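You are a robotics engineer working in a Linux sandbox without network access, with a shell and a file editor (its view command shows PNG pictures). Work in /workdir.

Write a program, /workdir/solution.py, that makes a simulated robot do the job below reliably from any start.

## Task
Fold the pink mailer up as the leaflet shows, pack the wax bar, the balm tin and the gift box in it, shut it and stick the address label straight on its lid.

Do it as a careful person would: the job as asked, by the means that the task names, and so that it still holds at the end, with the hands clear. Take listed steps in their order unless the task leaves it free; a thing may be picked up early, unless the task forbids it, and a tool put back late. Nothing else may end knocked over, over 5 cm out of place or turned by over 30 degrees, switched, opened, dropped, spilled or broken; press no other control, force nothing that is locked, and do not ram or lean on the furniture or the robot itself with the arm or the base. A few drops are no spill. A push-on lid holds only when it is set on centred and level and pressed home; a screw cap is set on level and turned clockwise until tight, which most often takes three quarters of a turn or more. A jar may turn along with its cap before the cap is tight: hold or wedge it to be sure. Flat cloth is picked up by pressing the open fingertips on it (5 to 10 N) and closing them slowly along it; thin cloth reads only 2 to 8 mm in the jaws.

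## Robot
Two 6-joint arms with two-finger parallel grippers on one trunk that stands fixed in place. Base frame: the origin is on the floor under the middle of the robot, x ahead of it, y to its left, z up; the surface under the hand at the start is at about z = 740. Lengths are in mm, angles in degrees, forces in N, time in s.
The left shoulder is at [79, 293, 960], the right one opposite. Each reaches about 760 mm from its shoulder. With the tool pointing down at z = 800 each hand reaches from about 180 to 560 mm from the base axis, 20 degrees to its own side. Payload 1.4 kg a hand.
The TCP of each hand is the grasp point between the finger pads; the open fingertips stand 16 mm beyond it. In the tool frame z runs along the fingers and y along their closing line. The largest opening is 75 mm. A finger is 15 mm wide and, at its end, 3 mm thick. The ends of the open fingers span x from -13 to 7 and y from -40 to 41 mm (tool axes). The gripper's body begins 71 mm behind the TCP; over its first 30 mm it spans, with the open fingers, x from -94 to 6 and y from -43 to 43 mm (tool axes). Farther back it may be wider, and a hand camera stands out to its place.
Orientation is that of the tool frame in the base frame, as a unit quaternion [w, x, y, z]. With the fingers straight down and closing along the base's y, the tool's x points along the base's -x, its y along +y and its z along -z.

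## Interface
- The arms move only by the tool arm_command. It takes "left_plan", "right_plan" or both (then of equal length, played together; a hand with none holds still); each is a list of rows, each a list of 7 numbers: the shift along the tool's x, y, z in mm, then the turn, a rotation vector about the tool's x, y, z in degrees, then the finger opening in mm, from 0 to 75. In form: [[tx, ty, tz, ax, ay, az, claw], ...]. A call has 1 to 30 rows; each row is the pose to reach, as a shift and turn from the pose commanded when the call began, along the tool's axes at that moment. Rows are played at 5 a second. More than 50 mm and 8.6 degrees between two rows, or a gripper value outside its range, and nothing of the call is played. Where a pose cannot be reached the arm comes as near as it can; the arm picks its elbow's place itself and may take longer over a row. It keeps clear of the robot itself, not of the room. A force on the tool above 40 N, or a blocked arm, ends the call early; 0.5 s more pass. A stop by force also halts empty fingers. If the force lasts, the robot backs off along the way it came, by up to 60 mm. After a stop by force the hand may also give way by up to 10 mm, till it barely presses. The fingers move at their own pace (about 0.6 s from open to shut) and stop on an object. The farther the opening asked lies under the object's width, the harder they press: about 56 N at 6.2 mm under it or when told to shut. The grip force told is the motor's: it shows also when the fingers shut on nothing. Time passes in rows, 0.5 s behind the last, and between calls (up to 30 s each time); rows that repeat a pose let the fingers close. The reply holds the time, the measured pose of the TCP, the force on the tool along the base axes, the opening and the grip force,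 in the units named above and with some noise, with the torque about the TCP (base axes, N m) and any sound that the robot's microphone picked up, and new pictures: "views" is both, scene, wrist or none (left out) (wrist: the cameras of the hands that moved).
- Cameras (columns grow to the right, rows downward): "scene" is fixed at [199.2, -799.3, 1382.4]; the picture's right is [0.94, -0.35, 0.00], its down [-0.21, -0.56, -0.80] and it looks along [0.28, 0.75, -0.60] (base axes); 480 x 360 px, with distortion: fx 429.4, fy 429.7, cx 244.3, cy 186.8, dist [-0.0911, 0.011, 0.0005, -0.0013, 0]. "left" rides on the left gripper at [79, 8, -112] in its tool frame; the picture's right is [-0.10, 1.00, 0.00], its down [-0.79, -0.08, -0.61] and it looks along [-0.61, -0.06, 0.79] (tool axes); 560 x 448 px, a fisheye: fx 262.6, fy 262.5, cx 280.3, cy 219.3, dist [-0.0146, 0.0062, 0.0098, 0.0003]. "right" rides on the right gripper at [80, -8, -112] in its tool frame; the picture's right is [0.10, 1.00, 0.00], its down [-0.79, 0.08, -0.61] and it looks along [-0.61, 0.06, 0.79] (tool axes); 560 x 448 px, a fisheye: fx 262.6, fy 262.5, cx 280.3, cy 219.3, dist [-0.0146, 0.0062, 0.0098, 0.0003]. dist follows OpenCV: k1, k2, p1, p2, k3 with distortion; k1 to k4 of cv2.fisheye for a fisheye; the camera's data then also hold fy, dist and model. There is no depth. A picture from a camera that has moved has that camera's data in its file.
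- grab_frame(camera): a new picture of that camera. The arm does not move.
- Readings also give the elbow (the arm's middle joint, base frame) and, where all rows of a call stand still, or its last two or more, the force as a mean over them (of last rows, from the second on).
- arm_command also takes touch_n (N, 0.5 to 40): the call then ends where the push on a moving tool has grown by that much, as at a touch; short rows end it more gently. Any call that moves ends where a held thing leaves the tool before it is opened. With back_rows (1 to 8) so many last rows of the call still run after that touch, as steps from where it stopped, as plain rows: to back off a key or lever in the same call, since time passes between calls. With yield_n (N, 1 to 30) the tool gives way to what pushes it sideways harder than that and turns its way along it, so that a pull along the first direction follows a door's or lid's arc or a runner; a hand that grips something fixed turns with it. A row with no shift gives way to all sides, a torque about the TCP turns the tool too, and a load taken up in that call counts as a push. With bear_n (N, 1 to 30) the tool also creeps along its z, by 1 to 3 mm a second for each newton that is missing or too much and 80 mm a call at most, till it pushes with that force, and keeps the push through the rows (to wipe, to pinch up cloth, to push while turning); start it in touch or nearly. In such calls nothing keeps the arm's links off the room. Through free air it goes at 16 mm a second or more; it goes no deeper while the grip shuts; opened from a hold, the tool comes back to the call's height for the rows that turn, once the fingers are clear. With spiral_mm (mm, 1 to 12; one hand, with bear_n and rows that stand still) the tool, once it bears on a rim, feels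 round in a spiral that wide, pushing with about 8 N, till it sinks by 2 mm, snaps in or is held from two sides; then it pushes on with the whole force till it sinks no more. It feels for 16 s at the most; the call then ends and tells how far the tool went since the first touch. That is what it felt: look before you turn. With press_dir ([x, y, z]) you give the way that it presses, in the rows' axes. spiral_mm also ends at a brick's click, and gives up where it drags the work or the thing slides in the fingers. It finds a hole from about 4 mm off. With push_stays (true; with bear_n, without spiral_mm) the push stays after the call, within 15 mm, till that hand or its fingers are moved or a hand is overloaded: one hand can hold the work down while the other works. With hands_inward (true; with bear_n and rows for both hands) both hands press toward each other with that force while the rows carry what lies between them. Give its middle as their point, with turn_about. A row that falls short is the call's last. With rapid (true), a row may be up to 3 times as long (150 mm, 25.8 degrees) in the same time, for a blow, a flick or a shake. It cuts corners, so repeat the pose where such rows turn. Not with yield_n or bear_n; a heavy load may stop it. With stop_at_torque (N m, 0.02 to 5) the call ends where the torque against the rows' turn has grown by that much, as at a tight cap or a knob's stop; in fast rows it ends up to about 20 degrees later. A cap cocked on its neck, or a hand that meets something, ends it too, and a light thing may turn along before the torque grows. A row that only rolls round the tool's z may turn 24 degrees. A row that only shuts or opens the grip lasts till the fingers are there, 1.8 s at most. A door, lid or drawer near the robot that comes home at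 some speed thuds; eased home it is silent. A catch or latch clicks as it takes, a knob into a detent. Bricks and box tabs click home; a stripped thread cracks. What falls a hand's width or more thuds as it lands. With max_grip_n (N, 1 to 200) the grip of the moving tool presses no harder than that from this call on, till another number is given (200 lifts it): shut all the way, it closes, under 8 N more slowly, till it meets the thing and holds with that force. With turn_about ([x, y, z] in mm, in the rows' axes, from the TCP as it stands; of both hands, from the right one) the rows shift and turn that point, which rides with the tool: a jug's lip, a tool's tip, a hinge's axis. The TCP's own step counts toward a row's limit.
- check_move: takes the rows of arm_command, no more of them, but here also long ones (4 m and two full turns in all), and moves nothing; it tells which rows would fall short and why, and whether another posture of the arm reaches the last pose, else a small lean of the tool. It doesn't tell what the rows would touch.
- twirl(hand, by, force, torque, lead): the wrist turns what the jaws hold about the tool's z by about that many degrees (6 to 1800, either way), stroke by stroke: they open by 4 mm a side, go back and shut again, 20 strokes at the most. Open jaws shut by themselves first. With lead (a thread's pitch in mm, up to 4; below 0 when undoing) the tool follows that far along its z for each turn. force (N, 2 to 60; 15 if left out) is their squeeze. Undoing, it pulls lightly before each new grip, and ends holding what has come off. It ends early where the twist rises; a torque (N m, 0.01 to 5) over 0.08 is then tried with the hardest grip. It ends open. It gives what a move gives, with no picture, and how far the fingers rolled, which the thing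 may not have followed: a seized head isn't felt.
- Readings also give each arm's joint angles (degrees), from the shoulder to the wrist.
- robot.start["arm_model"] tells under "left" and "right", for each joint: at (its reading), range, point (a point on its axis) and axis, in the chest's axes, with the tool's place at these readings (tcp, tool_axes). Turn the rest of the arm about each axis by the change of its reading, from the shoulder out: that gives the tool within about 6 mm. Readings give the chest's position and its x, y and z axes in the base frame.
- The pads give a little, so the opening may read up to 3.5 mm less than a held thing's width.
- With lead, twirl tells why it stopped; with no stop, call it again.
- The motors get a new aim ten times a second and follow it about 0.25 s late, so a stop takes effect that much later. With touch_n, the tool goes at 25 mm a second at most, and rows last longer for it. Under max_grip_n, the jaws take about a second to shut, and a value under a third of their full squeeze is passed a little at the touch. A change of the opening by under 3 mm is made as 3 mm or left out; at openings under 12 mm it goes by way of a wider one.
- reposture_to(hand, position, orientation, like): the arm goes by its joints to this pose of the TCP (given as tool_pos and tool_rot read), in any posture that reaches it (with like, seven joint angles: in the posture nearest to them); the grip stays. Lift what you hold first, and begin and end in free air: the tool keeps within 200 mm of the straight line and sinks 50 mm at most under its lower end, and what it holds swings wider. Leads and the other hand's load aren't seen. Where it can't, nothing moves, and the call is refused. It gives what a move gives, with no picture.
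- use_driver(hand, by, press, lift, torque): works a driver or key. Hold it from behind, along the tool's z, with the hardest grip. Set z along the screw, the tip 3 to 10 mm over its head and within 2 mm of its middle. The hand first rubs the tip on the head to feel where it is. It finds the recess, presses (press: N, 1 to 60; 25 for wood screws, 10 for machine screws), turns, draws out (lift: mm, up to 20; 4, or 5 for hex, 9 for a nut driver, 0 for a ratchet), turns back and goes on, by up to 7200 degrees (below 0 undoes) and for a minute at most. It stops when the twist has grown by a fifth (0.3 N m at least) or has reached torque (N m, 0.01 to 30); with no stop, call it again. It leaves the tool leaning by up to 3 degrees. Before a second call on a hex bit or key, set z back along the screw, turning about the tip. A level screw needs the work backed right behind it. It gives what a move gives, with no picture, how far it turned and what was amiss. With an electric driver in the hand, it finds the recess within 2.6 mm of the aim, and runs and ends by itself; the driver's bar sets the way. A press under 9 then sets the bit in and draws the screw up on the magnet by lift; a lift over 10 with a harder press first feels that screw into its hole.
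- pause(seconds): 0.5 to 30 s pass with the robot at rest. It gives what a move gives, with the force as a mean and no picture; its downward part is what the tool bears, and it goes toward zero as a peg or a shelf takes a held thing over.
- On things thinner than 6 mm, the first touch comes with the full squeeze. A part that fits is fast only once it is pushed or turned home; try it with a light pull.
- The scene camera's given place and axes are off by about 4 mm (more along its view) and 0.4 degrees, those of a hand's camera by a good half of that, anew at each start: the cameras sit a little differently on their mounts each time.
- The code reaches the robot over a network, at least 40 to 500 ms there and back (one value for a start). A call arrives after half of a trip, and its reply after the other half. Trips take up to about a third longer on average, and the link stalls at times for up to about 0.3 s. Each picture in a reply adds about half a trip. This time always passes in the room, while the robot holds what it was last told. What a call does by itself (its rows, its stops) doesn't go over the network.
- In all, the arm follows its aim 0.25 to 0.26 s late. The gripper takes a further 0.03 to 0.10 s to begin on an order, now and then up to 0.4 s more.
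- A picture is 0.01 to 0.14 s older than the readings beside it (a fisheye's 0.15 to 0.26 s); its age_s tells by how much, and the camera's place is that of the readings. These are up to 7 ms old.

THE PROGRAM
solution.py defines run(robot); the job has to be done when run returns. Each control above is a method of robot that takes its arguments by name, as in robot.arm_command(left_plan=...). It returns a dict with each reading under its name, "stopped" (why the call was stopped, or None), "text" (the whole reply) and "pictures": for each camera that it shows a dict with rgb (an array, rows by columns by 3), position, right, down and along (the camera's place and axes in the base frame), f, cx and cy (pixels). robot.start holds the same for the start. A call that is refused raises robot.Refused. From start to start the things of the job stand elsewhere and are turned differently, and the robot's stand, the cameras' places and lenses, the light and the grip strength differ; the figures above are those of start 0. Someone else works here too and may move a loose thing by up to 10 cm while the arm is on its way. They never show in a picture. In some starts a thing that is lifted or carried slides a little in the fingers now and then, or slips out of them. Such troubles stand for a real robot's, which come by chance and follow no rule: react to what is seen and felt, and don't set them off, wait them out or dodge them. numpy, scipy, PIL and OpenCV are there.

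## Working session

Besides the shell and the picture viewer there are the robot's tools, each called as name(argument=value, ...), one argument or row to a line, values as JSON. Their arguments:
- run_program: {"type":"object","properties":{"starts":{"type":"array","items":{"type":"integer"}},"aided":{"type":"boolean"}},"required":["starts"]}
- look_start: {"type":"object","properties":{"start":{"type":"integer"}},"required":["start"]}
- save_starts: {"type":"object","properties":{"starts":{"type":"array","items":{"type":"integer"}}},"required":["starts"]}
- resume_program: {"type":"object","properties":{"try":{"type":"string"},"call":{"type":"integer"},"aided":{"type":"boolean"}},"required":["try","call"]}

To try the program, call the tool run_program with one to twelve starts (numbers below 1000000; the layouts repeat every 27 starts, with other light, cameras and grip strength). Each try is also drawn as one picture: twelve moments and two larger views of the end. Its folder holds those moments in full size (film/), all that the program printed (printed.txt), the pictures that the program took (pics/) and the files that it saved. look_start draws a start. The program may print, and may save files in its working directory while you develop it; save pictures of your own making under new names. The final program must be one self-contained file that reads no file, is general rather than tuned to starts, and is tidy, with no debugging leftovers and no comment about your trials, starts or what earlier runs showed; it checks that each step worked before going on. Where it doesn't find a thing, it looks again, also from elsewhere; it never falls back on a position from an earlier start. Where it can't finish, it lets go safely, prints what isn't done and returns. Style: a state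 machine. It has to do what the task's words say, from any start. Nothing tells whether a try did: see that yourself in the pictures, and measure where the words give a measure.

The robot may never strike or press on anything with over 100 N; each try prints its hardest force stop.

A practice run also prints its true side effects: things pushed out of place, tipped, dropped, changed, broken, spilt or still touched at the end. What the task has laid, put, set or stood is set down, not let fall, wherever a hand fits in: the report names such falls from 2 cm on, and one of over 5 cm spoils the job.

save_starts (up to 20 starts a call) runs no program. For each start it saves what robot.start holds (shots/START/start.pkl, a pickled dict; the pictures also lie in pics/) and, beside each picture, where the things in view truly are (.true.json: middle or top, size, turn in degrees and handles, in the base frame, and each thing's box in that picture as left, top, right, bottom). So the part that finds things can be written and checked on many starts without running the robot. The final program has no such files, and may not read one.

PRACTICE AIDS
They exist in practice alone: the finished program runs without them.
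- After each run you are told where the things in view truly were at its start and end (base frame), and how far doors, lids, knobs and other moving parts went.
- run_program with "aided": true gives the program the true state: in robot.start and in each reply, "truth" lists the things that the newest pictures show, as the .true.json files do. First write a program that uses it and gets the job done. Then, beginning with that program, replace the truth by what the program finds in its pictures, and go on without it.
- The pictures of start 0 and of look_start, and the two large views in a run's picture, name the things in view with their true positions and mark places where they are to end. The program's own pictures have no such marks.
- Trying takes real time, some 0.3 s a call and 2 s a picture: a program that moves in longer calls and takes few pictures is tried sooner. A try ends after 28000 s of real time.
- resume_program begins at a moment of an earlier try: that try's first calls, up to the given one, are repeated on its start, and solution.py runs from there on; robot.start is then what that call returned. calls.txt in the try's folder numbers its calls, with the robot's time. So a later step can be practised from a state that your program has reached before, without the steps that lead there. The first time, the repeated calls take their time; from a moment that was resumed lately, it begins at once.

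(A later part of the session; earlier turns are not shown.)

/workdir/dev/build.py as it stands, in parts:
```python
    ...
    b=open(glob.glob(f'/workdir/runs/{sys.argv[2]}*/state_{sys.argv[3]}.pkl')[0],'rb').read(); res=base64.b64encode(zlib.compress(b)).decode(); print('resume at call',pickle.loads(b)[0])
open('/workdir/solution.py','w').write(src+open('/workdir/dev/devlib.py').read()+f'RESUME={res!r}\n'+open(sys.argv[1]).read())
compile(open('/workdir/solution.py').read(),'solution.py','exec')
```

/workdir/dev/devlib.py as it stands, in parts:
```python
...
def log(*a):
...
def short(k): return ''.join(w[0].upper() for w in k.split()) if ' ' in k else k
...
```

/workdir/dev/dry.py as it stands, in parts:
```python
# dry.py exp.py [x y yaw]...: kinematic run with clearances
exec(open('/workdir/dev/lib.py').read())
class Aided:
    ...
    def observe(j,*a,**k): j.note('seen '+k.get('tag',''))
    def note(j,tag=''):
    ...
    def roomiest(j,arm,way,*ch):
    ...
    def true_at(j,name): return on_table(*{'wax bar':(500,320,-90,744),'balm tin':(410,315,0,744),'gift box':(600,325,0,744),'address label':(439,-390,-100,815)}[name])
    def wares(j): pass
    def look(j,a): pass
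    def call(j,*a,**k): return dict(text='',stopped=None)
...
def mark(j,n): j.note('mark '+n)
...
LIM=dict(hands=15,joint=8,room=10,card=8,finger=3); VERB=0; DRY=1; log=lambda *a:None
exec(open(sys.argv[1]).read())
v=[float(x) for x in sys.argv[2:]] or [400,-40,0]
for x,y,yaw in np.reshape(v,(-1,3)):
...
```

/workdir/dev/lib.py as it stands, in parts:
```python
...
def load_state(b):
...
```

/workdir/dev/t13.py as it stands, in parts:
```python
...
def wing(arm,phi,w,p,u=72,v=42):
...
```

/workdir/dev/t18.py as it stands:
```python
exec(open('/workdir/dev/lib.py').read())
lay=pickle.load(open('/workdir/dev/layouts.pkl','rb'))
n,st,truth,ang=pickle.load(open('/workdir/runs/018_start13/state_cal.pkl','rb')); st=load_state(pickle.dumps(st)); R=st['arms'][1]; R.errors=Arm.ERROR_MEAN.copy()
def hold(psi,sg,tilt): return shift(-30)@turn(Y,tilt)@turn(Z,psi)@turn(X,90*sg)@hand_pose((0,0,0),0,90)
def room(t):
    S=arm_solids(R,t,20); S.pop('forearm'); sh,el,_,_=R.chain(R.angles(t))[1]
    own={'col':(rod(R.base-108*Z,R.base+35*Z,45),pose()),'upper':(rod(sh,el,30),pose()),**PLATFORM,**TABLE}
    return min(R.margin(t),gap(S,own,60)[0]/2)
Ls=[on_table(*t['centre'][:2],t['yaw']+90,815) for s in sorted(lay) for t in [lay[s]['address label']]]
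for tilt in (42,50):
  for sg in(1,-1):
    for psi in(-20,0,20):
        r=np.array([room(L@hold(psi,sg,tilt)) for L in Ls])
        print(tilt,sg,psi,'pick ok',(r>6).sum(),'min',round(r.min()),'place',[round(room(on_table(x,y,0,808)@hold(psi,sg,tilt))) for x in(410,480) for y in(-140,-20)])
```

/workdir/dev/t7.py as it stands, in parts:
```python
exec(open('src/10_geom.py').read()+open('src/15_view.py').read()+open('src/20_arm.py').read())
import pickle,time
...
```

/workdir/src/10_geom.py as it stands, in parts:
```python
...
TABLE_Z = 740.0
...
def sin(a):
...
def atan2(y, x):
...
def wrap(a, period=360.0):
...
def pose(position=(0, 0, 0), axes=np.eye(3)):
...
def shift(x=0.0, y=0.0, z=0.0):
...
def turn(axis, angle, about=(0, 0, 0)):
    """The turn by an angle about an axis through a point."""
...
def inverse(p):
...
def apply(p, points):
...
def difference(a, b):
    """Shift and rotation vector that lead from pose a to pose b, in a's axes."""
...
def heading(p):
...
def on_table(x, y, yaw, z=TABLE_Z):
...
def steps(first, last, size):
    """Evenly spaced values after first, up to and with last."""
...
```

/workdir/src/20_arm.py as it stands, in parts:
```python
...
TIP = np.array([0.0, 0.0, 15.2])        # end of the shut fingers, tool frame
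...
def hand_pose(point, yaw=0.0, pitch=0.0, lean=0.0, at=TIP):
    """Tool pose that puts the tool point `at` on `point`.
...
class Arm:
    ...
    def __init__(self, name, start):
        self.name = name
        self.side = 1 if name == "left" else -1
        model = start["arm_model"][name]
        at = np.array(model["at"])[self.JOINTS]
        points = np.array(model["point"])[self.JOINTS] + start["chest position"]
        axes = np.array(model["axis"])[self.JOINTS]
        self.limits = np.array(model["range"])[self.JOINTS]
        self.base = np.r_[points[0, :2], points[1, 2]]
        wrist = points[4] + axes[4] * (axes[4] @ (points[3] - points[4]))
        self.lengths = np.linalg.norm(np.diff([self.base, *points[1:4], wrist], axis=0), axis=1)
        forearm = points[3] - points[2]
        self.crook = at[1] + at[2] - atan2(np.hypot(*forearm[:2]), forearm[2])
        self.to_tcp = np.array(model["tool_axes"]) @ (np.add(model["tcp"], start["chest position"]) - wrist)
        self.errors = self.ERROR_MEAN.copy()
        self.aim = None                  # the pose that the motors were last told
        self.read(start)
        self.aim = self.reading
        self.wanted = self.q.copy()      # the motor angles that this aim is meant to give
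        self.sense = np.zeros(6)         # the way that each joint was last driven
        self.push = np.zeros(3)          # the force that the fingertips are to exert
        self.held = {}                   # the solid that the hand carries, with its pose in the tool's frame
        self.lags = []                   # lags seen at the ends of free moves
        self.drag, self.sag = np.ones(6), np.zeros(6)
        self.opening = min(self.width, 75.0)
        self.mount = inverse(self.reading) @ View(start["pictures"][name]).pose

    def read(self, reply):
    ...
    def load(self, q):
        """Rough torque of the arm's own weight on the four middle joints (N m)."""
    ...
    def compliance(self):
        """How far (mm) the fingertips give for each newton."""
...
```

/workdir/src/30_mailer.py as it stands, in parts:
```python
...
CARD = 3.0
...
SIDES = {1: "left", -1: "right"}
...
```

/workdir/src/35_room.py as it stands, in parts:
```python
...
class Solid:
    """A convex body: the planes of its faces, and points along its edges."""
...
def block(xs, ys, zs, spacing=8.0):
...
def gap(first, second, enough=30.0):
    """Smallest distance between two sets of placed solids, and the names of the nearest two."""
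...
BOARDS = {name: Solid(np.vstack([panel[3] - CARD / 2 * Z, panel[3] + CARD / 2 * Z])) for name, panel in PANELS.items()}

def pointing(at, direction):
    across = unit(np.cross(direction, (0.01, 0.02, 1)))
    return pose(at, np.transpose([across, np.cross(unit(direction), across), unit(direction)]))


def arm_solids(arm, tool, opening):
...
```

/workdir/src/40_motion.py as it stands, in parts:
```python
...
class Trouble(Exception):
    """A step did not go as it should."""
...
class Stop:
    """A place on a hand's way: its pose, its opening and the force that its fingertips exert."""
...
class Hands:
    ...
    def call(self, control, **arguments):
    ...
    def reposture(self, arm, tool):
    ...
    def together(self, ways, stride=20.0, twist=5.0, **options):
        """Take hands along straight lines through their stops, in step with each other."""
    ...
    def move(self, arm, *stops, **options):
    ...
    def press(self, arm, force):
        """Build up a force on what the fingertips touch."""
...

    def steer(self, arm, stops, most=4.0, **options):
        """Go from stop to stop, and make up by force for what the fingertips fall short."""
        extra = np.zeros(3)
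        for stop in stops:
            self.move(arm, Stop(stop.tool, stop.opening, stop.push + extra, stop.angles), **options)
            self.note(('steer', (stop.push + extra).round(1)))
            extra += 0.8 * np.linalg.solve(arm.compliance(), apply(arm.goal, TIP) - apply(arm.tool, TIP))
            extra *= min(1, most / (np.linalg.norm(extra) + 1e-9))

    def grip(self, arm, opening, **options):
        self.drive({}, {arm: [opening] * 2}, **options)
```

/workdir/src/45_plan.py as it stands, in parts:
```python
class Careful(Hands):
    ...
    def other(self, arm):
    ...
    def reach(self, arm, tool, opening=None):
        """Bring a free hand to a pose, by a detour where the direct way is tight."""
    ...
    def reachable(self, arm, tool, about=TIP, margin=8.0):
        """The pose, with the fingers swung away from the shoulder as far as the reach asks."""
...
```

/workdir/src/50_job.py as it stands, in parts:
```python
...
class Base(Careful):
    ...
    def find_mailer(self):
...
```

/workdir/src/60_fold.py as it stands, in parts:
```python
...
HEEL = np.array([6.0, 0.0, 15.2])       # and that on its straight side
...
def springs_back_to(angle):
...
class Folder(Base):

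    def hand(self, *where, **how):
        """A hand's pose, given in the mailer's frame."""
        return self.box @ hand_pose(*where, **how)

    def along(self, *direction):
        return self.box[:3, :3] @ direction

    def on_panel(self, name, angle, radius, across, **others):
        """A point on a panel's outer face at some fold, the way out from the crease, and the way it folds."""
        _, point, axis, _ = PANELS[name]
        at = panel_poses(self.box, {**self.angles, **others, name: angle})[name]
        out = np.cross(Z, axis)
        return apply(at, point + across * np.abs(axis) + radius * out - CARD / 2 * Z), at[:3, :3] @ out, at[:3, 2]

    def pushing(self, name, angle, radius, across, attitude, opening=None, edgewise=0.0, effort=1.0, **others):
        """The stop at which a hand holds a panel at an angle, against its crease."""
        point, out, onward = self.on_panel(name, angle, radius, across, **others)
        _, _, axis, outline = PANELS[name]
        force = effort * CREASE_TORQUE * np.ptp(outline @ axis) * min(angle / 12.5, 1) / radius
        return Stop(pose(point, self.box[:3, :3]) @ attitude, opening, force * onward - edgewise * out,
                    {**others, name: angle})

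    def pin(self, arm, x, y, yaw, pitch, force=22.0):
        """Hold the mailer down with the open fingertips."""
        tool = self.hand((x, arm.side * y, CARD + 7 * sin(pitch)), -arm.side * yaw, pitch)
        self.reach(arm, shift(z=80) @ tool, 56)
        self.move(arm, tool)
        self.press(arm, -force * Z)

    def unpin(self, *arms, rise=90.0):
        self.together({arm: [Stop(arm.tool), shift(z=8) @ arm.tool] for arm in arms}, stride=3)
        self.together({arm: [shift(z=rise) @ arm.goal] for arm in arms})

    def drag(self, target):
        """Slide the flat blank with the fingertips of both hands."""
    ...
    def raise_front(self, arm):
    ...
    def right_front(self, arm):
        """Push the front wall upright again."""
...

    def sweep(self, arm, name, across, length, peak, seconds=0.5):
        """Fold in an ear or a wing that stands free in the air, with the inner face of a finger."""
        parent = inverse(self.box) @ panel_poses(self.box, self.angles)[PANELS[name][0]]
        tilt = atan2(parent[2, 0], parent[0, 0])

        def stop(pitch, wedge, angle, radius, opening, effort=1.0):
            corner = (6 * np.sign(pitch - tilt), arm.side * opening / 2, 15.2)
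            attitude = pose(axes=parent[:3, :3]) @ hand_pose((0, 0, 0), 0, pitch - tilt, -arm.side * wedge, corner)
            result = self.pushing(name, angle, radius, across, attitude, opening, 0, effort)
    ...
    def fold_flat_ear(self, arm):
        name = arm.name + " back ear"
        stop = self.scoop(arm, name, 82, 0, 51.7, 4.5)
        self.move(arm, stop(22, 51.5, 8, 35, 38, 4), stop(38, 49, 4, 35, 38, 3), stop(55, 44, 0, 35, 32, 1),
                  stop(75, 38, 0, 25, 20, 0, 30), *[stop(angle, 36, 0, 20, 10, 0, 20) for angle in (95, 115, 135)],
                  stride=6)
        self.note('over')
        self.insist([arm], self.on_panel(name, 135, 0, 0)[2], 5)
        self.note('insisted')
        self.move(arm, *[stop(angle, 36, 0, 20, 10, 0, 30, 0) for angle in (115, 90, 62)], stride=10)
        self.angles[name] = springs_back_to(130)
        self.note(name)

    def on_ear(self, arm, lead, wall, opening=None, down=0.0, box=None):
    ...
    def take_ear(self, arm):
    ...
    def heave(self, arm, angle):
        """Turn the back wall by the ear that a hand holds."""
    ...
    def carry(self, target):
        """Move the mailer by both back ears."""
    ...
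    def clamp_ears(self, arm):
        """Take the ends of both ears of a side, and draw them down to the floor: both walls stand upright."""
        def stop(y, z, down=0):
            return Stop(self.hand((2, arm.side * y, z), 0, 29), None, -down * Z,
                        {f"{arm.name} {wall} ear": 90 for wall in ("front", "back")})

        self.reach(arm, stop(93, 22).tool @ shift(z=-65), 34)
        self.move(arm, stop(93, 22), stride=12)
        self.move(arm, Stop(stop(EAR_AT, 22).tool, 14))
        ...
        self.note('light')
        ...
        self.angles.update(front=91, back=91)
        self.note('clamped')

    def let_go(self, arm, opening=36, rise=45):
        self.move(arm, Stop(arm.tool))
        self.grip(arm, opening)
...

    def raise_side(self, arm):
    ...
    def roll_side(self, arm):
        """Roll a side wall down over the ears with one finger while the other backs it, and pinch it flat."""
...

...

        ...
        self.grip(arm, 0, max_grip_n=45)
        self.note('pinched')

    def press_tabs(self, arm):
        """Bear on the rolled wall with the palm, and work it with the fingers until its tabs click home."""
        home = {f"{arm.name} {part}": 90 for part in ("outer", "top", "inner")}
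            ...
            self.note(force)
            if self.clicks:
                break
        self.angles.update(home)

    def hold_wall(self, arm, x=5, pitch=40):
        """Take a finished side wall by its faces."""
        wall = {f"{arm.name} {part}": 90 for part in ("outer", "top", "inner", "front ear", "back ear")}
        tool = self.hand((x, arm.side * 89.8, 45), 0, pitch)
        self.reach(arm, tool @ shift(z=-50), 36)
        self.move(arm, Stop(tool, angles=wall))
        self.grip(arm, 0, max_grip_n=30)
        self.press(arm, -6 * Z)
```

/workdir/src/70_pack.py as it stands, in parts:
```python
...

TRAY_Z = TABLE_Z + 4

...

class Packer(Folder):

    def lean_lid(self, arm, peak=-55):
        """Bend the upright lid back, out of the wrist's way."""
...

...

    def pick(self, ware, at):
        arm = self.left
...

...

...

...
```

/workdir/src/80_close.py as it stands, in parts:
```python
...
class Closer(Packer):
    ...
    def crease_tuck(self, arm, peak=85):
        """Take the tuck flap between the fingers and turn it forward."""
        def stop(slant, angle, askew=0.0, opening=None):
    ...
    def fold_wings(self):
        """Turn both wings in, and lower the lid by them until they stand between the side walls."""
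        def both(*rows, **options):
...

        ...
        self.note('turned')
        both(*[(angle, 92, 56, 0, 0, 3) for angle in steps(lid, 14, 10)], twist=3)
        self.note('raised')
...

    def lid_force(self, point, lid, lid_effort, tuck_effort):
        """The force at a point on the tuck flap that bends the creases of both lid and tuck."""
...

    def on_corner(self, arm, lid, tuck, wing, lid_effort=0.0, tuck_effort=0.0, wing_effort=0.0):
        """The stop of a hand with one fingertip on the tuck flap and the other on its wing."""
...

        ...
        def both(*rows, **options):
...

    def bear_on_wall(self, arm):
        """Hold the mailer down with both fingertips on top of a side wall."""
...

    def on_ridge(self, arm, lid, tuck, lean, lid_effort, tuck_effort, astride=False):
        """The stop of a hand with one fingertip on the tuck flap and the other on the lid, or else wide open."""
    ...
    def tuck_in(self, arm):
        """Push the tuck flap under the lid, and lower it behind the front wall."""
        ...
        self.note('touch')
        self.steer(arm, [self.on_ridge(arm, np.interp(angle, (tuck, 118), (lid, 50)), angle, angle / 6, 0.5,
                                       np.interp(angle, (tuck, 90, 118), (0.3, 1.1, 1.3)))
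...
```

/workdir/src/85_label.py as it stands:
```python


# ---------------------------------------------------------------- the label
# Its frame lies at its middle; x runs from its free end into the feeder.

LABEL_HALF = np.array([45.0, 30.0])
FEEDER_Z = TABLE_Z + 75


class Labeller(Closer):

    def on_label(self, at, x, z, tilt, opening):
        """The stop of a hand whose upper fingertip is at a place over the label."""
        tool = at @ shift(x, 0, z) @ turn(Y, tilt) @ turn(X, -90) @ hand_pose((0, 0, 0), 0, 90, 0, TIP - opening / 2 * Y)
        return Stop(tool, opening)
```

View /workdir/v/a.png

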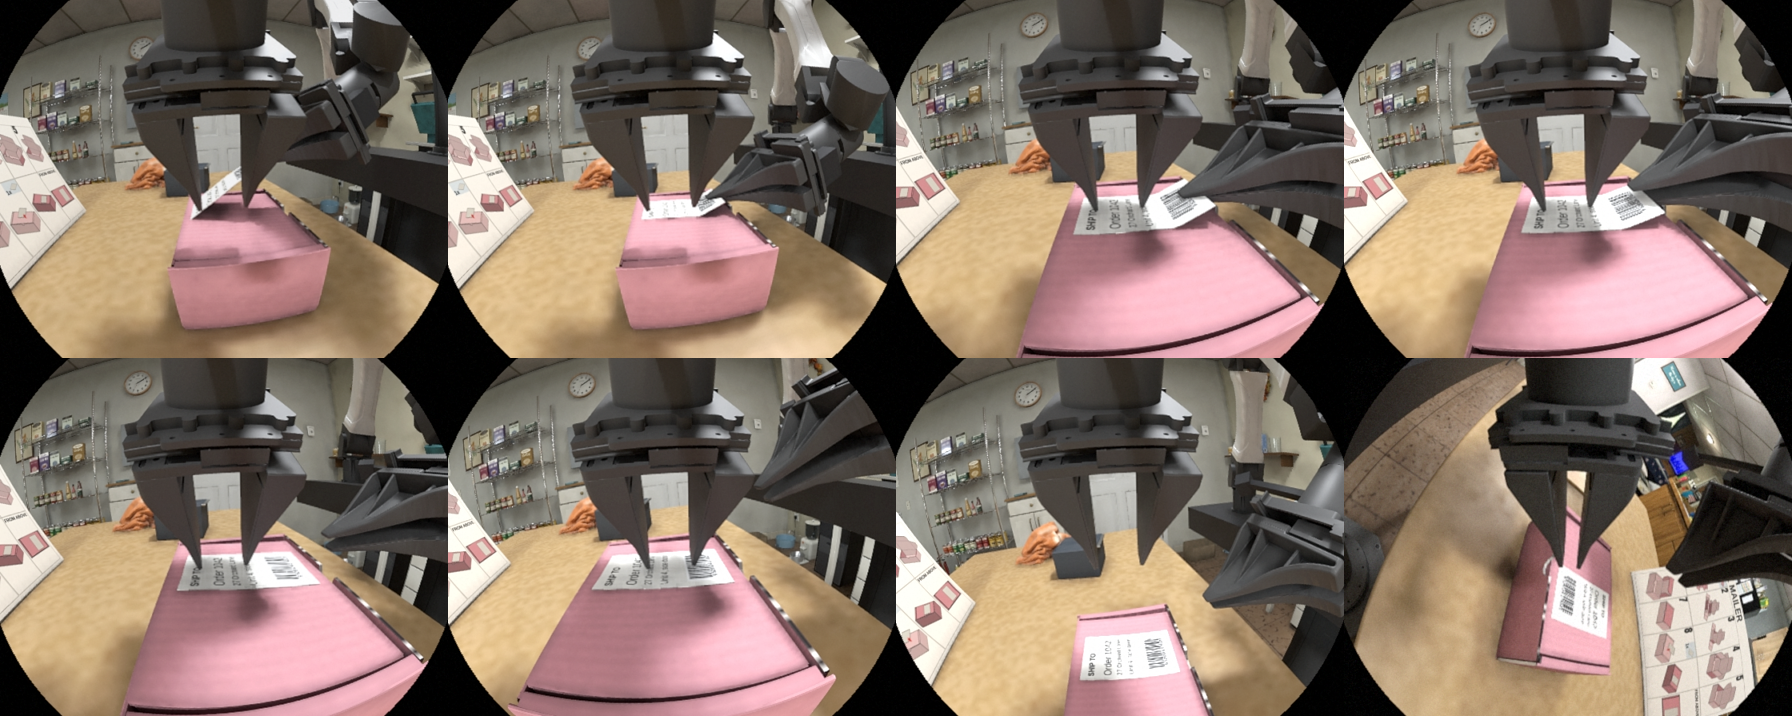

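```bash
cd /workdir && python3 - <<'E'
import re
def sub(f,a,b,c=1):
    s=open(f).read(); assert a in s,(f,a); open(f,'w').write(s.replace(a,b,c))
def between(f,a,b,new):
    s=open(f).read(); i=s.index(a); k=s.index(b,i) if b else len(s); open(f,'w').write(s[:i]+new+s[k:])
between('src/40_motion.py','    def steer(','    def grip(','''    def steer(self, ways, **options):
        """Take hands from stop to stop, and make up by force for what their fingertips fall short."""
        extra = {arm: np.zeros(3) for arm in ways}
        for stops in zip(*ways.values()):
            self.together({arm: [Stop(stop.tool, stop.opening, stop.push + extra[arm])] for arm, stop in zip(ways, stops)},
                          stride=3, **options)
            self.note(('steer', *[arm.push.round(1).tolist() for arm in ways]))
            for arm in ways:
                extra[arm] += 0.7 * np.linalg.solve(arm.compliance(), apply(arm.goal, TIP) - apply(arm.tool, TIP))
                extra[arm] *= min(1, 4 / (np.linalg.norm(extra[arm]) + 1e-9))

''')
between('src/80_close.py','        both(*[(angle, 92, 56, 0, 0, 3) for angle in steps(lid, 14, 10)], twist=3)','    def lid_force','''        both(*[(angle, 92, 56, 0, 0, 3) for angle in steps(lid, 2, 10)], twist=3)
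        self.note('raised')
        self.call("pause", seconds=3)
        both((-8, 92, 56, 0, 0), *[(-10, wing, 56, 0, 0) for wing in (75, 58)], stride=6, twist=4)
        self.angles.update({"lid": -10, "left wing": 55, "right wing": 55})
        self.together({arm: [Stop(arm.goal, 24)] * 3 + [arm.goal @ shift(z=-45)] for arm in self.arms})

''')
between('src/80_close.py','    def on_corner(','    def bear_on_wall','''    def on_corner(self, arm, lid, tuck, wing, lid_effort=0.0, wing_effort=0.0):
        """The stop of a hand with one fingertip on the tuck flap and the other on its wing."""
        name = arm.name + " wing"
        axes = self.box[:3, :3] @ (turn(-Y, lid) @ hand_pose((0, 0, 0), 0, 20 - 0.5 * lid, -arm.side * 45))[:3, :3]
        top, _, down = self.on_panel("tuck", tuck, 20, arm.side * 50, lid=lid)
        flank, _, inward = self.on_panel(name, wing, 0, 0, lid=lid)
        top, flank = [point - 6 * abs(axes[:, 0] @ way) * way for point, way in ((top, down), (flank, inward))]
        opening = min((flank - top) @ inward / (arm.side * axes[:, 1] @ inward), 74)
        _, up, onward = self.on_panel("lid", lid, 0, 0)
        push = 0.9 * lid_effort * onward + wing_effort * (4 * inward - np.interp(lid, (10, 45), (2.5, 0)) * up)
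        return Stop(pose(top, axes) @ shift(0, arm.side * opening / 2, -TIP[2]), opening, push,
                    {"lid": lid, "tuck": tuck, name: wing})

    def lower_lid(self):
        """Press both wings in, and bring the lid forward until they are between the side walls."""
        def ways(*rows):
            return {arm: [self.on_corner(arm, *row) for row in rows] for arm in self.arms}

        lid, tuck = self.angles["lid"], self.angles["tuck"]
        for arm, (first,) in ways((lid, tuck, 48)).items():
            self.reach(arm, first.tool @ shift(z=-50), first.opening)
        self.together(ways((lid, tuck, 48)), stride=10)
        self.note('touch')
        self.steer(ways((lid + 3, tuck + 5, 75, 0.3, 0.6), (lid + 6, tuck + 8, 100, 0.5, 1),
                        *[(angle, tuck + 8, 100, 1, 1) for angle in steps(lid + 6, 54, 12)]))
        self.together(ways((56, tuck + 8, 75, 1.2)), stride=3)
        self.call("pause", seconds=4)
        self.note('relaxed')
        self.together(ways((44, tuck, 60)), stride=4)
        self.angles.update({"lid": 45, "left wing": 88, "right wing": 88})
        self.together({arm: [arm.goal @ shift(z=-50)] for arm in self.arms})

''')
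between('src/80_close.py','        self.steer(arm, [self.on_ridge',None,'''        self.steer({arm: [self.on_ridge(arm, np.interp(angle, (tuck, 120), (lid, 48)), angle, angle / 6, 0.6,
                                        np.interp(angle, (tuck, 90, 120), (0.3, 1.0, 1.2)))
                          for angle in steps(tuck, 120, 10)]
                    + [self.on_ridge(arm, angle, 121, 20, 1, 1.0, True) for angle in (50, 54, 58, 62, 66, 66)]},
                   max_grip_n=20)
        self.angles.update(lid=66, tuck=104)
        self.move(arm, self.on_ridge(arm, 67, 98, 20, 0, 0, True), stride=3)
        self.note('eased')
        self.move(arm, Stop(shift(z=25) @ arm.goal, 74), shift(z=60) @ arm.goal, stride=6)

    def press_lid(self, arm):
        attitude = hand_pose((0, 0, 0), -arm.side * 60, 30, 0, HEEL)
        stops = [self.pushing("lid", angle, 88, arm.side * 20, attitude, 0, 0, effort)
                 for angle, effort in ((self.angles["lid"] - 8, 0), (76, 1), (83, 1.5), (90, 2))]
        self.reach(arm, shift(z=20) @ stops[0].tool, 0)
        self.move(arm, *stops, stride=4)
        self.press(arm, -8 * Z)
        self.call("pause", seconds=4)
        self.angles.update(lid=90, tuck=89)
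        self.unpin(arm, rise=60)
''')
open('src/85_label.py','w').write('''

# ---------------------------------------------------------------- the label

LABEL_PLACE = shift(4, -22, 65.5)       # in the mailer's frame


class Labeller(Closer):

    def laying(self, held, angle, rise=0.0, back=0.0, opening=None):
        """The stop of a hand that holds the label slanting over its place, the far end down."""
        label = shift(-back, 0, rise) @ turn(Y, angle, LABEL_HALF * X) @ turn(Y, max(24 - angle, 0), -30 * X)
        return Stop(self.box @ LABEL_PLACE @ label @ inverse(held), opening, angles={"lid": 90, "front": 90, "tuck": 90})

    def take_label(self, arm):
        """Pinch the end that overhangs the feeder, and peel the label off."""
        def grasp(roll, askew):
            return turn(Z, askew) @ turn(X, roll) @ hand_pose((0, 0, 0), 0, 90)

        def peeling(askew, roll):
            return [Stop(self.label @ shift(x, 0, z) @ turn(Y, 45) @ grasp(roll, askew), opening) for x, z, opening in
                    ((-75, 25, 30), (-50, 0, 30), (-26, 0, 30), (-26, 10, 30), (-26, 10, 0), (-10, 55, 0), (-10, 95, 0))]

        def way(askew, roll):
            held = inverse(shift(-30) @ grasp(roll, askew))
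            return peeling(askew, roll) + [self.laying(held, 36, 30), self.laying(held, 6, 8, 35, 10)]

        askew, roll = self.roomiest(arm, way, (0, -15, 15, -30, 30, -45, 45), (-90, 90))
        self.reach(arm, peeling(askew, roll)[0].tool, 30)
        self.confirm_label(arm)
        stops = peeling(askew, roll)
        self.move(arm, *stops[1:4], stride=5)
        self.note('under')
        self.grip(arm, 0, max_grip_n=25)
        self.note('gripped')
        self.move(arm, *stops[5:], stride=3)
        return inverse(shift(-30) @ grasp(roll, askew))

    def on_label(self, arm, x, y, z, force=0.0):
        return Stop(self.box @ LABEL_PLACE @ hand_pose((x, y, z), -arm.side * 90, 35, 0, HEEL), None, -force * Z, {"lid": 90})

    def lay_label(self, arm, held):
        """Lay the label down, and hold it with the other hand while the finger slips out from under it."""
        helper = self.other(arm)
        self.move(arm, *[self.laying(held, angle) for angle in (36, 30, 24, 15, 6)], stride=3)
        self.note('laid')
        self.reach(helper, self.on_label(helper, 25, 0, 30).tool, 0)
        self.move(helper, *[self.on_label(helper, 25, 0, 0, force) for force in (0, 3, 6, 9)], stride=5)
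        self.move(arm, self.laying(held, 6, 3, 0, 10))
        self.move(arm, self.laying(held, 6, 8, 35), self.laying(held, 30, 20, 55), stride=4)
        self.note('out')

    def smooth_label(self, arm):
        for y, x in itertools.product((0, 18, -18), (28, -2, -32)):
            self.move(arm, Stop(arm.goal), shift(z=12) @ arm.goal, self.on_label(arm, x, y, 12),
                      *[self.on_label(arm, x, y, 0, force) for force in (0, 3, 6, 9, 9)], stride=6)
        self.unpin(arm, rise=60)
''')
between('src/70_pack.py','TRAY_Z =','class Packer','')
between('src/70_pack.py','    def pick(',None,'''    def pick(self, arm, ware):
        hold = hand_pose((-ware.short, 0, 4 + 7 * sin(ware.pitch)), 0, ware.pitch)
        opening = ware.size[1] + 21

        def way(angle):
            tool = self.wares[ware] @ turn(Z, angle) @ hold
            return [Stop(shift(z=rise) @ tool, opening) for rise in (90, 35, 0)]

        self.things.pop(ware.name, None)
        angles = sorted(range(0, 360, ware.symmetry), key=lambda a: abs(wrap(heading(self.wares[ware]) + a + arm.side * 20)))
        angle, = self.roomiest(arm, way, angles)
        self.reach(arm, way(angle)[0].tool, opening)
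        self.move(arm, way(angle)[1])
        self.confirm_ware(arm, ware)
        self.move(arm, *way(angle)[1:], stride=8)
        self.grip(arm, 0, max_grip_n=20)
        self.note('gripped')
        if abs(arm.width - ware.size[1] + 1) > 4:
            raise Trouble(f"the fingers missed the {ware.name}")
        arm.held = {ware.name: (ware.solid, inverse(hold))}
        self.move(arm, shift(z=90) @ arm.goal, stride=12)

    def put(self, arm, ware):
        def tool(rise, aside=0.0):
            place = on_table(2, ware.place + aside * np.sign(ware.place), ware.yaw, CARD + rise)
            return self.box @ place @ inverse(arm.held[ware.name][1])

        self.reach(arm, tool(90, 4))
        self.confirm_load(arm, ware)
        self.move(arm, tool(80, 4), tool(30, 4), stride=12)
        self.note('over')
        self.move(arm, tool(4, 4), stride=5)
        self.move(arm, tool(3), Stop(tool(0), push=-2 * Z), stride=3)
        self.note('down')
        self.wares[ware] = arm.tool @ arm.held.pop(ware.name)[1]
        self.grip(arm, ware.size[1] + 4)
        self.move(arm, shift(z=20) @ arm.goal, shift(z=85) @ arm.goal, stride=8)
''')
open('src/36_wares.py','w').write('''

# ---------------------------------------------------------------- the wares and the label
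# A ware's frame lies under its middle. That of the label lies at its middle,
# with x running from its free end into the feeder.

TRAY_Z, FEEDER_Z = TABLE_Z + 4, TABLE_Z + 75
LABEL_HALF = np.array([45.0, 30.0, 0.0])
TRAY = block((-140, 140), (-65, 65), (0, 9))
FEEDER = block((-21, 97), (-60, 60), (-75, -1))


class Ware:
    """A thing to pack. The fingers close along its y; place and yaw are given in the mailer's frame."""

    def __init__(self, name, size, symmetry, pitch, short, place, yaw):
        self.name, self.size, self.symmetry = name, np.array(size, float), symmetry
        self.pitch, self.short, self.place, self.yaw = pitch, short, place, yaw
        self.solid = block(*np.outer(size[:2], (-0.5, 0.5)), (0, size[2]))

    def __hash__(self): return hash(self.name)  # DEV
    def __eq__(self, other): return self.name == other.name  # DEV


WAX = Ware("wax bar", (75, 45, 18), 180, 25, 2, 0, 0)
TIN = Ware("balm tin", (52, 52, 19), 10, 10, 2, 49.5, -90)
GIFT = Ware("gift box", (52, 52, 18), 90, 23, 9, -49.5, -90)
WARES = [WAX, TIN, GIFT]
''')
E
cat > dev/t19.py <<'E'
# region swept by the right hand below z=85 in raise_side / roll_side
class Job(Aided,Folder):
    def check(j,angles=(),tag=''):
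        a=j.right
        for k,(s,at) in arm_solids(a,a.goal,a.opening).items():
            p=apply(inverse(j.box)@at,s.points); j.pts.append(p)
def experiment(j):
    L,R=j.arms; j.things={}
    for nm,an,f in (('front',{},lambda:j.raise_front(R)),('fear',{'front':75},lambda:j.sweep(R,'right front ear',-85,51.7,135)),('bear',{},lambda:j.fold_flat_ear(R)),('raise',{'back':50},lambda:j.raise_side(R)),('roll',{'back':90,'right outer':45},lambda:j.roll_side(R))):
        j.pts=[]; j.angles=an; j.reposture(R,j.hand((-25,-130,170),62,45)); f(); P=np.vstack(j.pts)
        for h in(30,82):
            p=P[P[:,2]<h]; print(nm,h,[(x,round(p[(p[:,0]>=x),1].min())) for x in range(-100,160,25) if (p[:,0]>=x).any()])
E
python3 dev/dry.py dev/t19.py 405 -40 0
```

```text
===== 405.0 -40.0 0.0
front 30 [(-100, -76), (-75, -76), (-50, -59), (-25, -59), (0, -54)]
front 82 [(-100, -224), (-75, -224), (-50, -224), (-25, -224), (0, -224)]
fear 30 [(-100, -157), (-75, -157)]
fear 82 [(-100, -203), (-75, -203), (-50, -174), (-25, -145), (0, -106)]
bear 30 [(-100, -189), (-75, -189), (-50, -189), (-25, -189), (0, -189), (25, -189), (50, -175), (75, -167), (100, -158)]
bear 82 [(-100, -224), (-75, -224), (-50, -224), (-25, -224), (0, -224), (25, -224), (50, -224), (75, -224), (100, -221), (125, -177), (150, -173)]
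raise 30 [(-100, -275), (-75, -275), (-50, -275), (-25, -252), (0, -252), (25, -243)]
raise 82 [(-100, -314), (-75, -314), (-50, -314), (-25, -314), (0, -314), (25, -301), (50, -261), (75, -246)]
roll 30 [(-100, -101), (-75, -101), (-50, -101), (-25, -101), (0, -101), (25, -100)]
roll 82 [(-100, -270), (-75, -270), (-50, -270), (-25, -265), (0, -228), (25, -225)]
```

```bash
cd /workdir && cat > src/90_states.py <<'E'


# ---------------------------------------------------------------- the states

class Machine(Labeller):
    """Each state does one step of the job, checks it, and gives the next state.

    A state that raises Trouble is entered again after the hands have made room and looked anew.
    """

    TRIES = 4

    def expect(self, name, least, most=180):
        if not least <= self.angles.get(name, 0) <= most:
            raise Trouble(f"the {name} stands at {self.angles.get(name, 0):.0f} degrees")

    def lacks(self, name, least):
        return self.angles.get(name, 0) < least

    def free_place(self, solids, y):
        """The place nearest to the best one for both arms at which the solids keep clear of the other things."""
        def cost(place):
            room = gap({i: (solid, place) for i, solid in enumerate(solids)}, self.things, 14)[0]
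            return 2 * abs(place[0, 3] - 410 - 0.3 * max(-40 - place[1, 3], 0)) + abs(place[1, 3] - y) - 30 * room

        return min((on_table(x, y, 0) for x in range(395, 445, 15) for y in range(-160, 110, 6)), key=cost)

    def finding_the_mailer(self):
        self.find_mailer()
        self.calibrate()
        return self.finding_the_other_things

    def finding_the_other_things(self):
        self.find_wares()
        self.find_label()
        return self.placing_the_blank

    def placing_the_blank(self):
        target = self.free_place([*BOARDS.values(), ELBOW_ROOM[1]], -40)
        self.inspect(*self.arms)
        for _ in range(3):
            miss = difference(target, self.box)
            if np.linalg.norm(miss[:2]) < 8 and abs(miss[5]) < 4:
                return self.raising_the_front_wall
            self.drag(target)
            self.inspect(*self.arms)
        raise Trouble("the blank does not come along")

    def raising_the_front_wall(self):
        if not self.left.holding:
            self.pin(self.left, 45, 60, 90, 45)
            self.inspect(self.right)
        if self.lacks("front", 60):
            self.raise_front(self.right)
            self.inspect(self.right, unsure=["front"])
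        self.expect("front", 60)
        return self.folding_the_right_ears

    def folding_the_right_ears(self):
        if self.lacks("right front ear", 58):
            self.sweep(self.right, "right front ear", -85)
            self.inspect(self.right, unsure=["right front ear"])
        if self.lacks("right back ear", 58):
            self.fold_flat_ear(self.right)
            self.inspect(self.right, unsure=["right back ear"])
        self.expect("right front ear", 58)
        self.expect("right back ear", 58)
        return self.lifting_the_back_wall

    def lifting_the_back_wall(self):
        if not self.right.holding:
            self.take_ear(self.right)
        if self.left.holding:
            self.unpin(self.left)
        self.heave(self.right, 25)
        self.inspect(self.left)
        self.expect("back", 15)
        return self.folding_the_left_ears

    def folding_the_left_ears(self):
        for name, across in (("left front ear", -85), ("left back ear", 85)):
            if self.lacks(name, 62):
                self.sweep(self.left, name, across)
                self.inspect(self.left, unsure=[name])
            self.expect(name, 62)
        return self.raising_the_left_side

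    def raising_the_left_side(self):
        self.heave(self.right, min(self.right.lead + 46, 50))
        self.inspect(self.left)
        if self.lacks("left outer", 22):
            self.raise_side(self.left)
            self.inspect(self.left, unsure=["left outer"])
        self.expect("left outer", 22)
        return self.changing_hands

    def changing_hands(self):
        if not self.left.holding:
            self.take_ear(self.left)
        if self.right.holding:
            self.carry(self.free_place([ELBOW_ROOM[-1], block((-60, 160), (0, 170), (0, 30))], -10))
            self.let_go(self.right)
        self.inspect(self.right)
        return self.raising_the_right_side

    def raising_the_right_side(self):
        if self.lacks("right outer", 22):
            self.raise_side(self.right)
            self.inspect(self.right, unsure=["right outer"])
        self.expect("right outer", 22)
        return self.standing_the_walls_upright

    def standing_the_walls_upright(self):
        self.heave(self.left, min(self.left.lead + 54, 88))
        self.inspect(self.right)
        if self.lacks("front", 80):
            self.right_front(self.right)
        self.clamp_ears(self.right)
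        self.let_go(self.left)
        self.inspect(self.left, unsure=["left outer"])
        return self.rolling_the_left_wall

    def rolling_the_left_wall(self):
        self.roll_side(self.left)
        self.press_tabs(self.left)
        self.let_go(self.right)
        self.inspect(self.right, unsure=["right outer"])
        return self.rolling_the_right_wall

    def rolling_the_right_wall(self):
        self.roll_side(self.right)
        self.press_tabs(self.right)
        self.let_go(self.right, rise=100)
        self.inspect(self.right)
        return self.leaning_the_lid_back

    def leaning_the_lid_back(self):
        self.lean_lid(self.right)
        self.inspect(self.right, unsure=["lid"])
        self.expect("lid", -45, -15)
        self.let_go(self.left, rise=70)
        return self.packing

    def packing(self):
        for ware in WARES:
            if not self.is_packed(ware):
                if not self.left.held:
                    self.seek(self.left, ware)
                    self.pick(self.left, ware)
                self.inspect(self.right)
                self.put(self.left, ware)
                self.confirm_ware(self.left, ware)
                if not self.is_packed(ware):
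                    raise Trouble(f"the {ware.name} is not in the mailer")
        return self.creasing_the_tuck_flap

    def creasing_the_tuck_flap(self):
        if not self.left.holding:
            self.inspect(*self.arms)
            self.hold_wall(self.left)
            self.inspect(self.right)
        if self.lacks("tuck", 33):
            self.crease_tuck(self.right)
            self.inspect(self.right, unsure=["lid", "tuck"])
        self.expect("tuck", 33)
        self.let_go(self.left, rise=70)
        return self.folding_the_wings

    def folding_the_wings(self):
        self.inspect(*self.arms)
        self.fold_wings()
        self.inspect(*self.arms, unsure=["lid", "left wing", "right wing"])
        self.expect("left wing", 38)
        self.expect("right wing", 38)
        return self.lowering_the_lid

    def lowering_the_lid(self):
        self.lower_lid()
        self.inspect(*self.arms, unsure=["lid", "tuck", "left wing", "right wing"])
        self.expect("lid", 30)
        self.expect("left wing", 80)
        self.expect("right wing", 80)
        return self.tucking_the_flap_in

    def tucking_the_flap_in(self):
        if not self.left.holding:
            self.bear_on_wall(self.left)
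            self.inspect(self.right)
        self.tuck_in(self.right)
        self.inspect(self.right, unsure=["lid", "tuck"])
        self.expect("tuck", 85)
        return self.pressing_the_lid_shut

    def pressing_the_lid_shut(self):
        self.press_lid(self.right)
        if self.left.holding:
            self.unpin(self.left)
        self.inspect(*self.arms, unsure=["lid"])
        self.expect("lid", 86)
        return self.taking_the_label

    def taking_the_label(self):
        self.find_label()
        self.take_label(self.right)
        return self.sticking_the_label_on

    def sticking_the_label_on(self):
        self.lay_label(self.right)
        return self.smoothing_the_label

    def smoothing_the_label(self):
        self.smooth_label(self.left)
        self.inspect(*self.arms)
        return None
E
python3 - <<'E'
def sub(f,a,b,c=1):
    s=open(f).read(); assert a in s,(f,a); open(f,'w').write(s.replace(a,b,c))
F='src/60_fold.py'
sub('src/20_arm.py',"        self.lags = []","        self.holding = False             # whether the hand keeps the mailer in place\n        self.lags = []")
sub(F,"        self.press(arm, -force * Z)\n\n    def unpin(self, *arms, rise=90.0):\n","        self.press(arm, -force * Z)\n        arm.holding = True\n\n    def unpin(self, *arms, rise=90.0):\n        for arm in arms:\n            arm.holding = False\n")
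sub(F,"def sweep(self, arm, name, across, length, peak, seconds=0.5):","def sweep(self, arm, name, across, length=51.7, peak=135, seconds=5):")
sub(F,"        self.angles[name] = springs_back_to(130)\n","        self.angles[name] = springs_back_to(130)\n        self.move(arm, arm.goal @ shift(z=-45))\n")
sub(F,"        self.note('gripped')\n","        self.note('gripped')\n        self.holds(arm, 1, 5)\n")
sub(F,"        self.note('clamped')\n","        self.note('clamped')\n        self.holds(arm, 1, 5)\n")
sub(F,"    def let_go(self, arm, opening=36, rise=45):\n",'''    def holds(self, arm, least, most):
        """Check by the opening that the fingers have shut on as much card as they should."""
        arm.holding = least <= arm.width <= most or DRY
        if not arm.holding:
            raise Trouble(f"the {arm.name} hand has shut on {arm.width:.0f} mm")

    def let_go(self, arm, opening=36, rise=45):
        arm.holding = False
''')
sub(F,"        self.note('pinched')\n","        self.note('pinched')\n        if arm.width > 12:\n            raise Trouble(f\"the {side} wall does not go down\")\n")
sub(F,'''            if self.clicks:
                break
        self.angles.update(home)
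''','''            if self.clicks:
                break
        else:
            if not DRY: raise Trouble(f"the tabs of the {arm.name} wall do not click home")
        self.angles.update(home)
        self.move(arm, Stop(arm.tool), Stop(self.hand((10, arm.side * 89.8, 42), 0, 48), angles=home), stride=6)
        self.grip(arm, 0)
        self.press(arm, -8 * Z)
        self.holds(arm, 6, 12)
''')
sub(F,"        self.press(arm, -6 * Z)\n","        self.press(arm, -6 * Z)\n        self.holds(arm, 6, 12)\n")
sub('src/35_room.py',"\n\ndef pointing(","""ELBOW_ROOM = {side: Solid([(x, side * y, z) for x, y, z in [        # what a hand needs to raise a side flap
    (-70, 100, 0), (-70, 235, 0), (30, 238, 0), (60, 227, 0), (60, 100, 0), (-70, 272, 30),
    (-100, 100, 82), (-100, 314, 82), (20, 314, 82), (90, 245, 82), (90, 100, 82)]], 12.0) for side in SIDES}


def pointing(""")
F='src/85_label.py'
sub(F,"""        return inverse(shift(-30) @ grasp(roll, askew))

""","""        self.label_in_hand = inverse(shift(-30) @ grasp(roll, askew))

""")
sub(F,"def lay_label(self, arm, held):","def lay_label(self, arm):")
sub(F,"        helper = self.other(arm)\n","""        helper = self.other(arm)
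        self.reach(helper, self.hand((20, helper.side * 90, 130), -helper.side * 80, 50), 75)
        self.reach(arm, self.laying(self.label_in_hand, 36, 30).tool)
        self.confirm_label_in_hand(arm)
        held = self.label_in_hand
""")
E
python3 - <<'E'
def sub(f,a,b,c=1):
    s=open(f).read(); assert a in s,(f,a); open(f,'w').write(s.replace(a,b,c))
open('/workdir/src/50_job.py','a').write('''
    def hand(self, *where, **how):
        """A hand's pose, given in the mailer's frame."""
        return self.box @ hand_pose(*where, **how)

    def inspect(self, *arms, unsure=()):
        """Take free hands to where they overlook the mailer, and see how it stands."""
        for arm in arms:
            lookout = self.reachable(arm, self.hand((-25, arm.side * 150, 175), -arm.side * 65, 45))
            if np.abs(difference(arm.goal, lookout)).max() > 15:
                self.reach(arm, lookout, 75)
        self.track(unsure)

    def set_wares(self):
        line = self.wares[GIFT][:2, 3] - self.wares[TIN][:2, 3]
        self.things["tray"] = TRAY, on_table(*self.wares[WAX][:2, 3], atan2(line[1], line[0]))
        self.things.update({ware.name: (ware.solid, at) for ware, at in self.wares.items()})

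    def is_packed(self, ware):
        return np.all(np.abs(apply(inverse(self.box), self.wares[ware][:3, 3])) < (45, 75, 30))
''')
sub('/workdir/src/60_fold.py','''    def hand(self, *where, **how):
        """A hand's pose, given in the mailer's frame."""
        return self.box @ hand_pose(*where, **how)

''','')
sub('/workdir/dev/devlib.py','def wares(j)','def show_wares(j)')
sub('/workdir/dev/dry.py','    def wares(j): pass\n','')
open('/workdir/dev/devlib.py','a').write('Arm.holding=False\n')
open('/workdir/dev/lib.py','a').write('Arm.holding=False\n')
s=open('/workdir/dev/dry.py').read()
i=s.index("v=[float(x)")
s=s[:i]+'''lay=pickle.load(open('/workdir/dev/layouts.pkl','rb'))
def one(s):
    import io,contextlib; o=io.StringIO()
    with contextlib.redirect_stdout(o):
        print('=====',s); T=lay[s]; g=lambda n,z=740:on_table(*T[n]['centre'][:2],T[n]['yaw']+90,z)
        n,st,truth,ang=pickle.load(open('/workdir/runs/018_start13/state_cal.pkl','rb')); st=load_state(pickle.dumps(st))
        j=Job.__new__(Job); j.__dict__.update(st); j.left,j.right=j.arms; j.box=g('pink mailer'); j.worst={}; j.touch={}; j.things={}; j.angles={}
        tray=g('order tray',744) if 'order tray' in T else on_table(j.box[0,3]+70,j.box[1,3]+340,0,744)
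        j.TRUE={'wax bar':tray@turn(Z,90),'balm tin':tray@shift(-88),'gift box':tray@shift(88),'address label':g('address label',815)@turn(Z,-90)}
        for a in j.arms: a.strain*=0
        try: experiment(j); j.note('end')
        except Trouble as e: print('TROUBLE',e)
    return o.getvalue()
Aided.true_at=lambda j,n:j.TRUE[n]
import multiprocessing as mp
with mp.get_context('fork').Pool() as p: print(''.join(p.map(one,[int(x) for x in sys.argv[2:]] or [13])))
'''
open('/workdir/dev/dry.py','w').write(s)
E
cat > exp/full.py <<'E'
class Job(Aided,Machine):
    def track(j,unsure=()): j.observe(*j.arms)
    def find_wares(j):
        j.reach(j.left,j.reachable(j.left,hand_pose(j.box[:3,3]+(70,340,170),0,15)),75); j.look(j.left)
        j.wares={w:j.true_at(w.name) for w in WARES}; j.set_wares()
    def find_label(j):
        c=j.label[:3,3]-(0,0,75) if hasattr(j,'label') else j.box[:3,3]+(60,-335,0)
        j.reach(j.right,j.reachable(j.right,hand_pose(c+(0,0,170),0,15)),75); j.look(j.right); j.confirm_label(None)
    def confirm_label(j,arm):
        if arm: j.look(arm)
        j.label=j.true_at('address label')@turn(Z,90); j.label[2,3]=FEEDER_Z; j.things['feeder']=FEEDER,j.label
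    def confirm_label_in_hand(j,arm): j.track()
    def seek(j,arm,w): pass
    def confirm_ware(j,arm,w):
        j.look(arm)
        if not DRY: j.wares[w]=j.true_at(w.name); log('    ',w.name,difference(j.box,j.wares[w]),j.robot.truth[w.name]['tilt'])
    def confirm_load(j,arm,w):
        j.track()
        if not DRY:
            t=j.robot.truth[w.name]; held=arm.held[w.name][1]; d=apply(inverse(arm.tool@held)@j.gauge,t['centre'])-w.size[2]/2*Z; log('     in hand',d,t['tilt'])
    def calibrate(j):
        super().calibrate(); j.box0=j.box; j.true0=dict(j.robot.truth); j.observe()
    def grip(j,arm,opening,**k):
        super().grip(arm,opening,**k)
        if DRY and k.get('max_grip_n')==20: arm.width=48
def experiment(j):
    name=getattr(j,'state','finding_the_other_things' if DRY else 'finding_the_mailer')
    while name:
        nxt=getattr(j,name)(); j.state=name=nxt and nxt.__name__; mark(j,str(name))
        if DRY and name in('raising_the_front_wall','raising_the_right_side'): print('   box',j.box[:2,3])
if DRY: LIM.update(hands=8,joint=4,room=4,card=0,finger=-99)
E
nproc; time OMP_NUM_THREADS=1 python3 dev/dry.py exp/full.py 0 13 17 5
```

```text
2
===== 0
   box [410. -94.]
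under            joint 3 r/2/1
over             joint 4 r/2/0
under            room 3 finger -1/feeder/r/2
    take_ear (5,) []
   box [395. -28.]
12               card -1 plate/left top/l/0
12               card -1 plate/right top/r/0
    pick (180,) [(5, 'tip 1', 'tray', 2)]
down             room 3 wax bar/table/l/1; card -0 wax bar/floor/l/1
    pick (330,) [(5, 'tip -1', 'tray', 2)]
down             room 3 balm tin/table/l/1; card -0 balm tin/floor/l/1
    pick (0,) [(5, 'tip -1', 'tray', 2)]
down             room 3 gift box/table/l/1; card -0 gift box/floor/l/1
    crease_tuck (50,) []
('steer', [3.9, 0.0, -3.2]) card -1 plate/tuck/r/0
('steer', [4.3, 0.0, -2.6]) card -5 plate/tuck/r/0
    take_label (15, 90) [(2, 'joint', 3, 8), (2, 'wrist', 'platform', 8)]
laid             joint 4 r/3/4
    reach (0, 0, 0) [(7, 'camera', 'platform', 3), (10, 'tip -1', 'front', 3)]
===== 13
   box [410. -40.]
    take_ear (0,) []
   box [410.   8.]
12               card -1 plate/left top/l/0
12               card -1 plate/right top/r/0
    pick (180,) [(5, 'tip 1', 'tray', 2)]
down             room 3 wax bar/table/l/1; card -0 wax bar/floor/l/1
    pick (340,) [(5, 'tip -1', 'tray', 2)]
down             room 3 balm tin/table/l/1; card -0 balm tin/floor/l/1
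    pick (0,) [(5, 'tip 1', 'tray', 2)]
down             room 3 gift box/table/l/1; card -0 gift box/floor/l/1
    crease_tuck (40,) []
('steer', [3.9, 0.0, -3.2]) card -1 plate/tuck/r/0
('steer', [4.3, 0.0, -2.6]) card -5 plate/tuck/r/0
    reach (0, 0, 0) [(3, 'plate', 'o finger -1', 16)]
seen             hands 5 plate/tip -1/5
===== 17
   box [410. -34.]
    reach (0, 0, 0) [(4, 'finger -1', 'feeder', 11)]
edge             room -9 finger -1/feeder/r/0
under            room -14 finger -1/feeder/r/1
over             room -3 finger -1/feeder/r/0
    take_ear (0,) []
   box [395.  20.]
12               card -1 plate/left top/l/0
12               card -1 plate/right top/r/0
    pick (180,) [(5, 'tip 1', 'tray', 2), (8, 'joint', 3, 0)]
    reach (0, 0, 0) [(7, 'knuckles', 'left wing', 7), (8, 'joint', 3, 16), (10, 'knuckles', 'lid', 6)]
down             room 3 wax bar/table/l/1; card -0 wax bar/floor/l/1
    pick (340,) [(5, 'tip 1', 'tray', 2)]
down             room 3 balm tin/table/l/1; card -0 balm tin/floor/l/1
    pick (0,) [(5, 'tip -1', 'tray', 2)]
down             room 3 gift box/table/l/1; card -0 gift box/floor/l/1
    crease_tuck (40,) []
('steer', [3.9, 0.0, -3.2]) card -1 plate/tuck/r/0
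('steer', [4.3, 0.0, -2.6]) card -5 plate/tuck/r/0
    take_label (15, -90) [(5, 'motor', 'platform', 8)]
seen             hands 8 plate/tip -1/0
===== 5
   box [ 425. -100.]
    take_ear (0,) []
    take_ear (35,) []
   box [425. -76.]
12               card -1 plate/left top/l/0
12               card -1 plate/right top/r/0
    pick (0,) [(5, 'tip 1', 'tray', 2)]
down             room 3 wax bar/table/l/1; card -0 wax bar/floor/l/1
    pick (10,) [(5, 'tip 1', 'tray', 2)]
down             room 3 balm tin/table/l/1; card -0 balm tin/floor/l/1
    pick (0,) [(5, 'tip -1', 'tray', 2)]
    reach (60, 60, 80) [(5, 'joint', 6, 23), (8, 'gift box', 'left wing', 10)]
down             room 3 gift box/table/l/1; card -0 gift box/floor/l/1
    crease_tuck (50,) []
('steer', [3.9, 0.0, -3.2]) card -1 plate/tuck/r/0
('steer', [4.3, 0.0, -2.6]) card -5 plate/tuck/r/0
    take_label (0, 90) [(11, 'joint', 5, 8)]
out              joint 2 r/5/1

real	1m14.075s
user	2m24.680s
sys	0m0.211s
```

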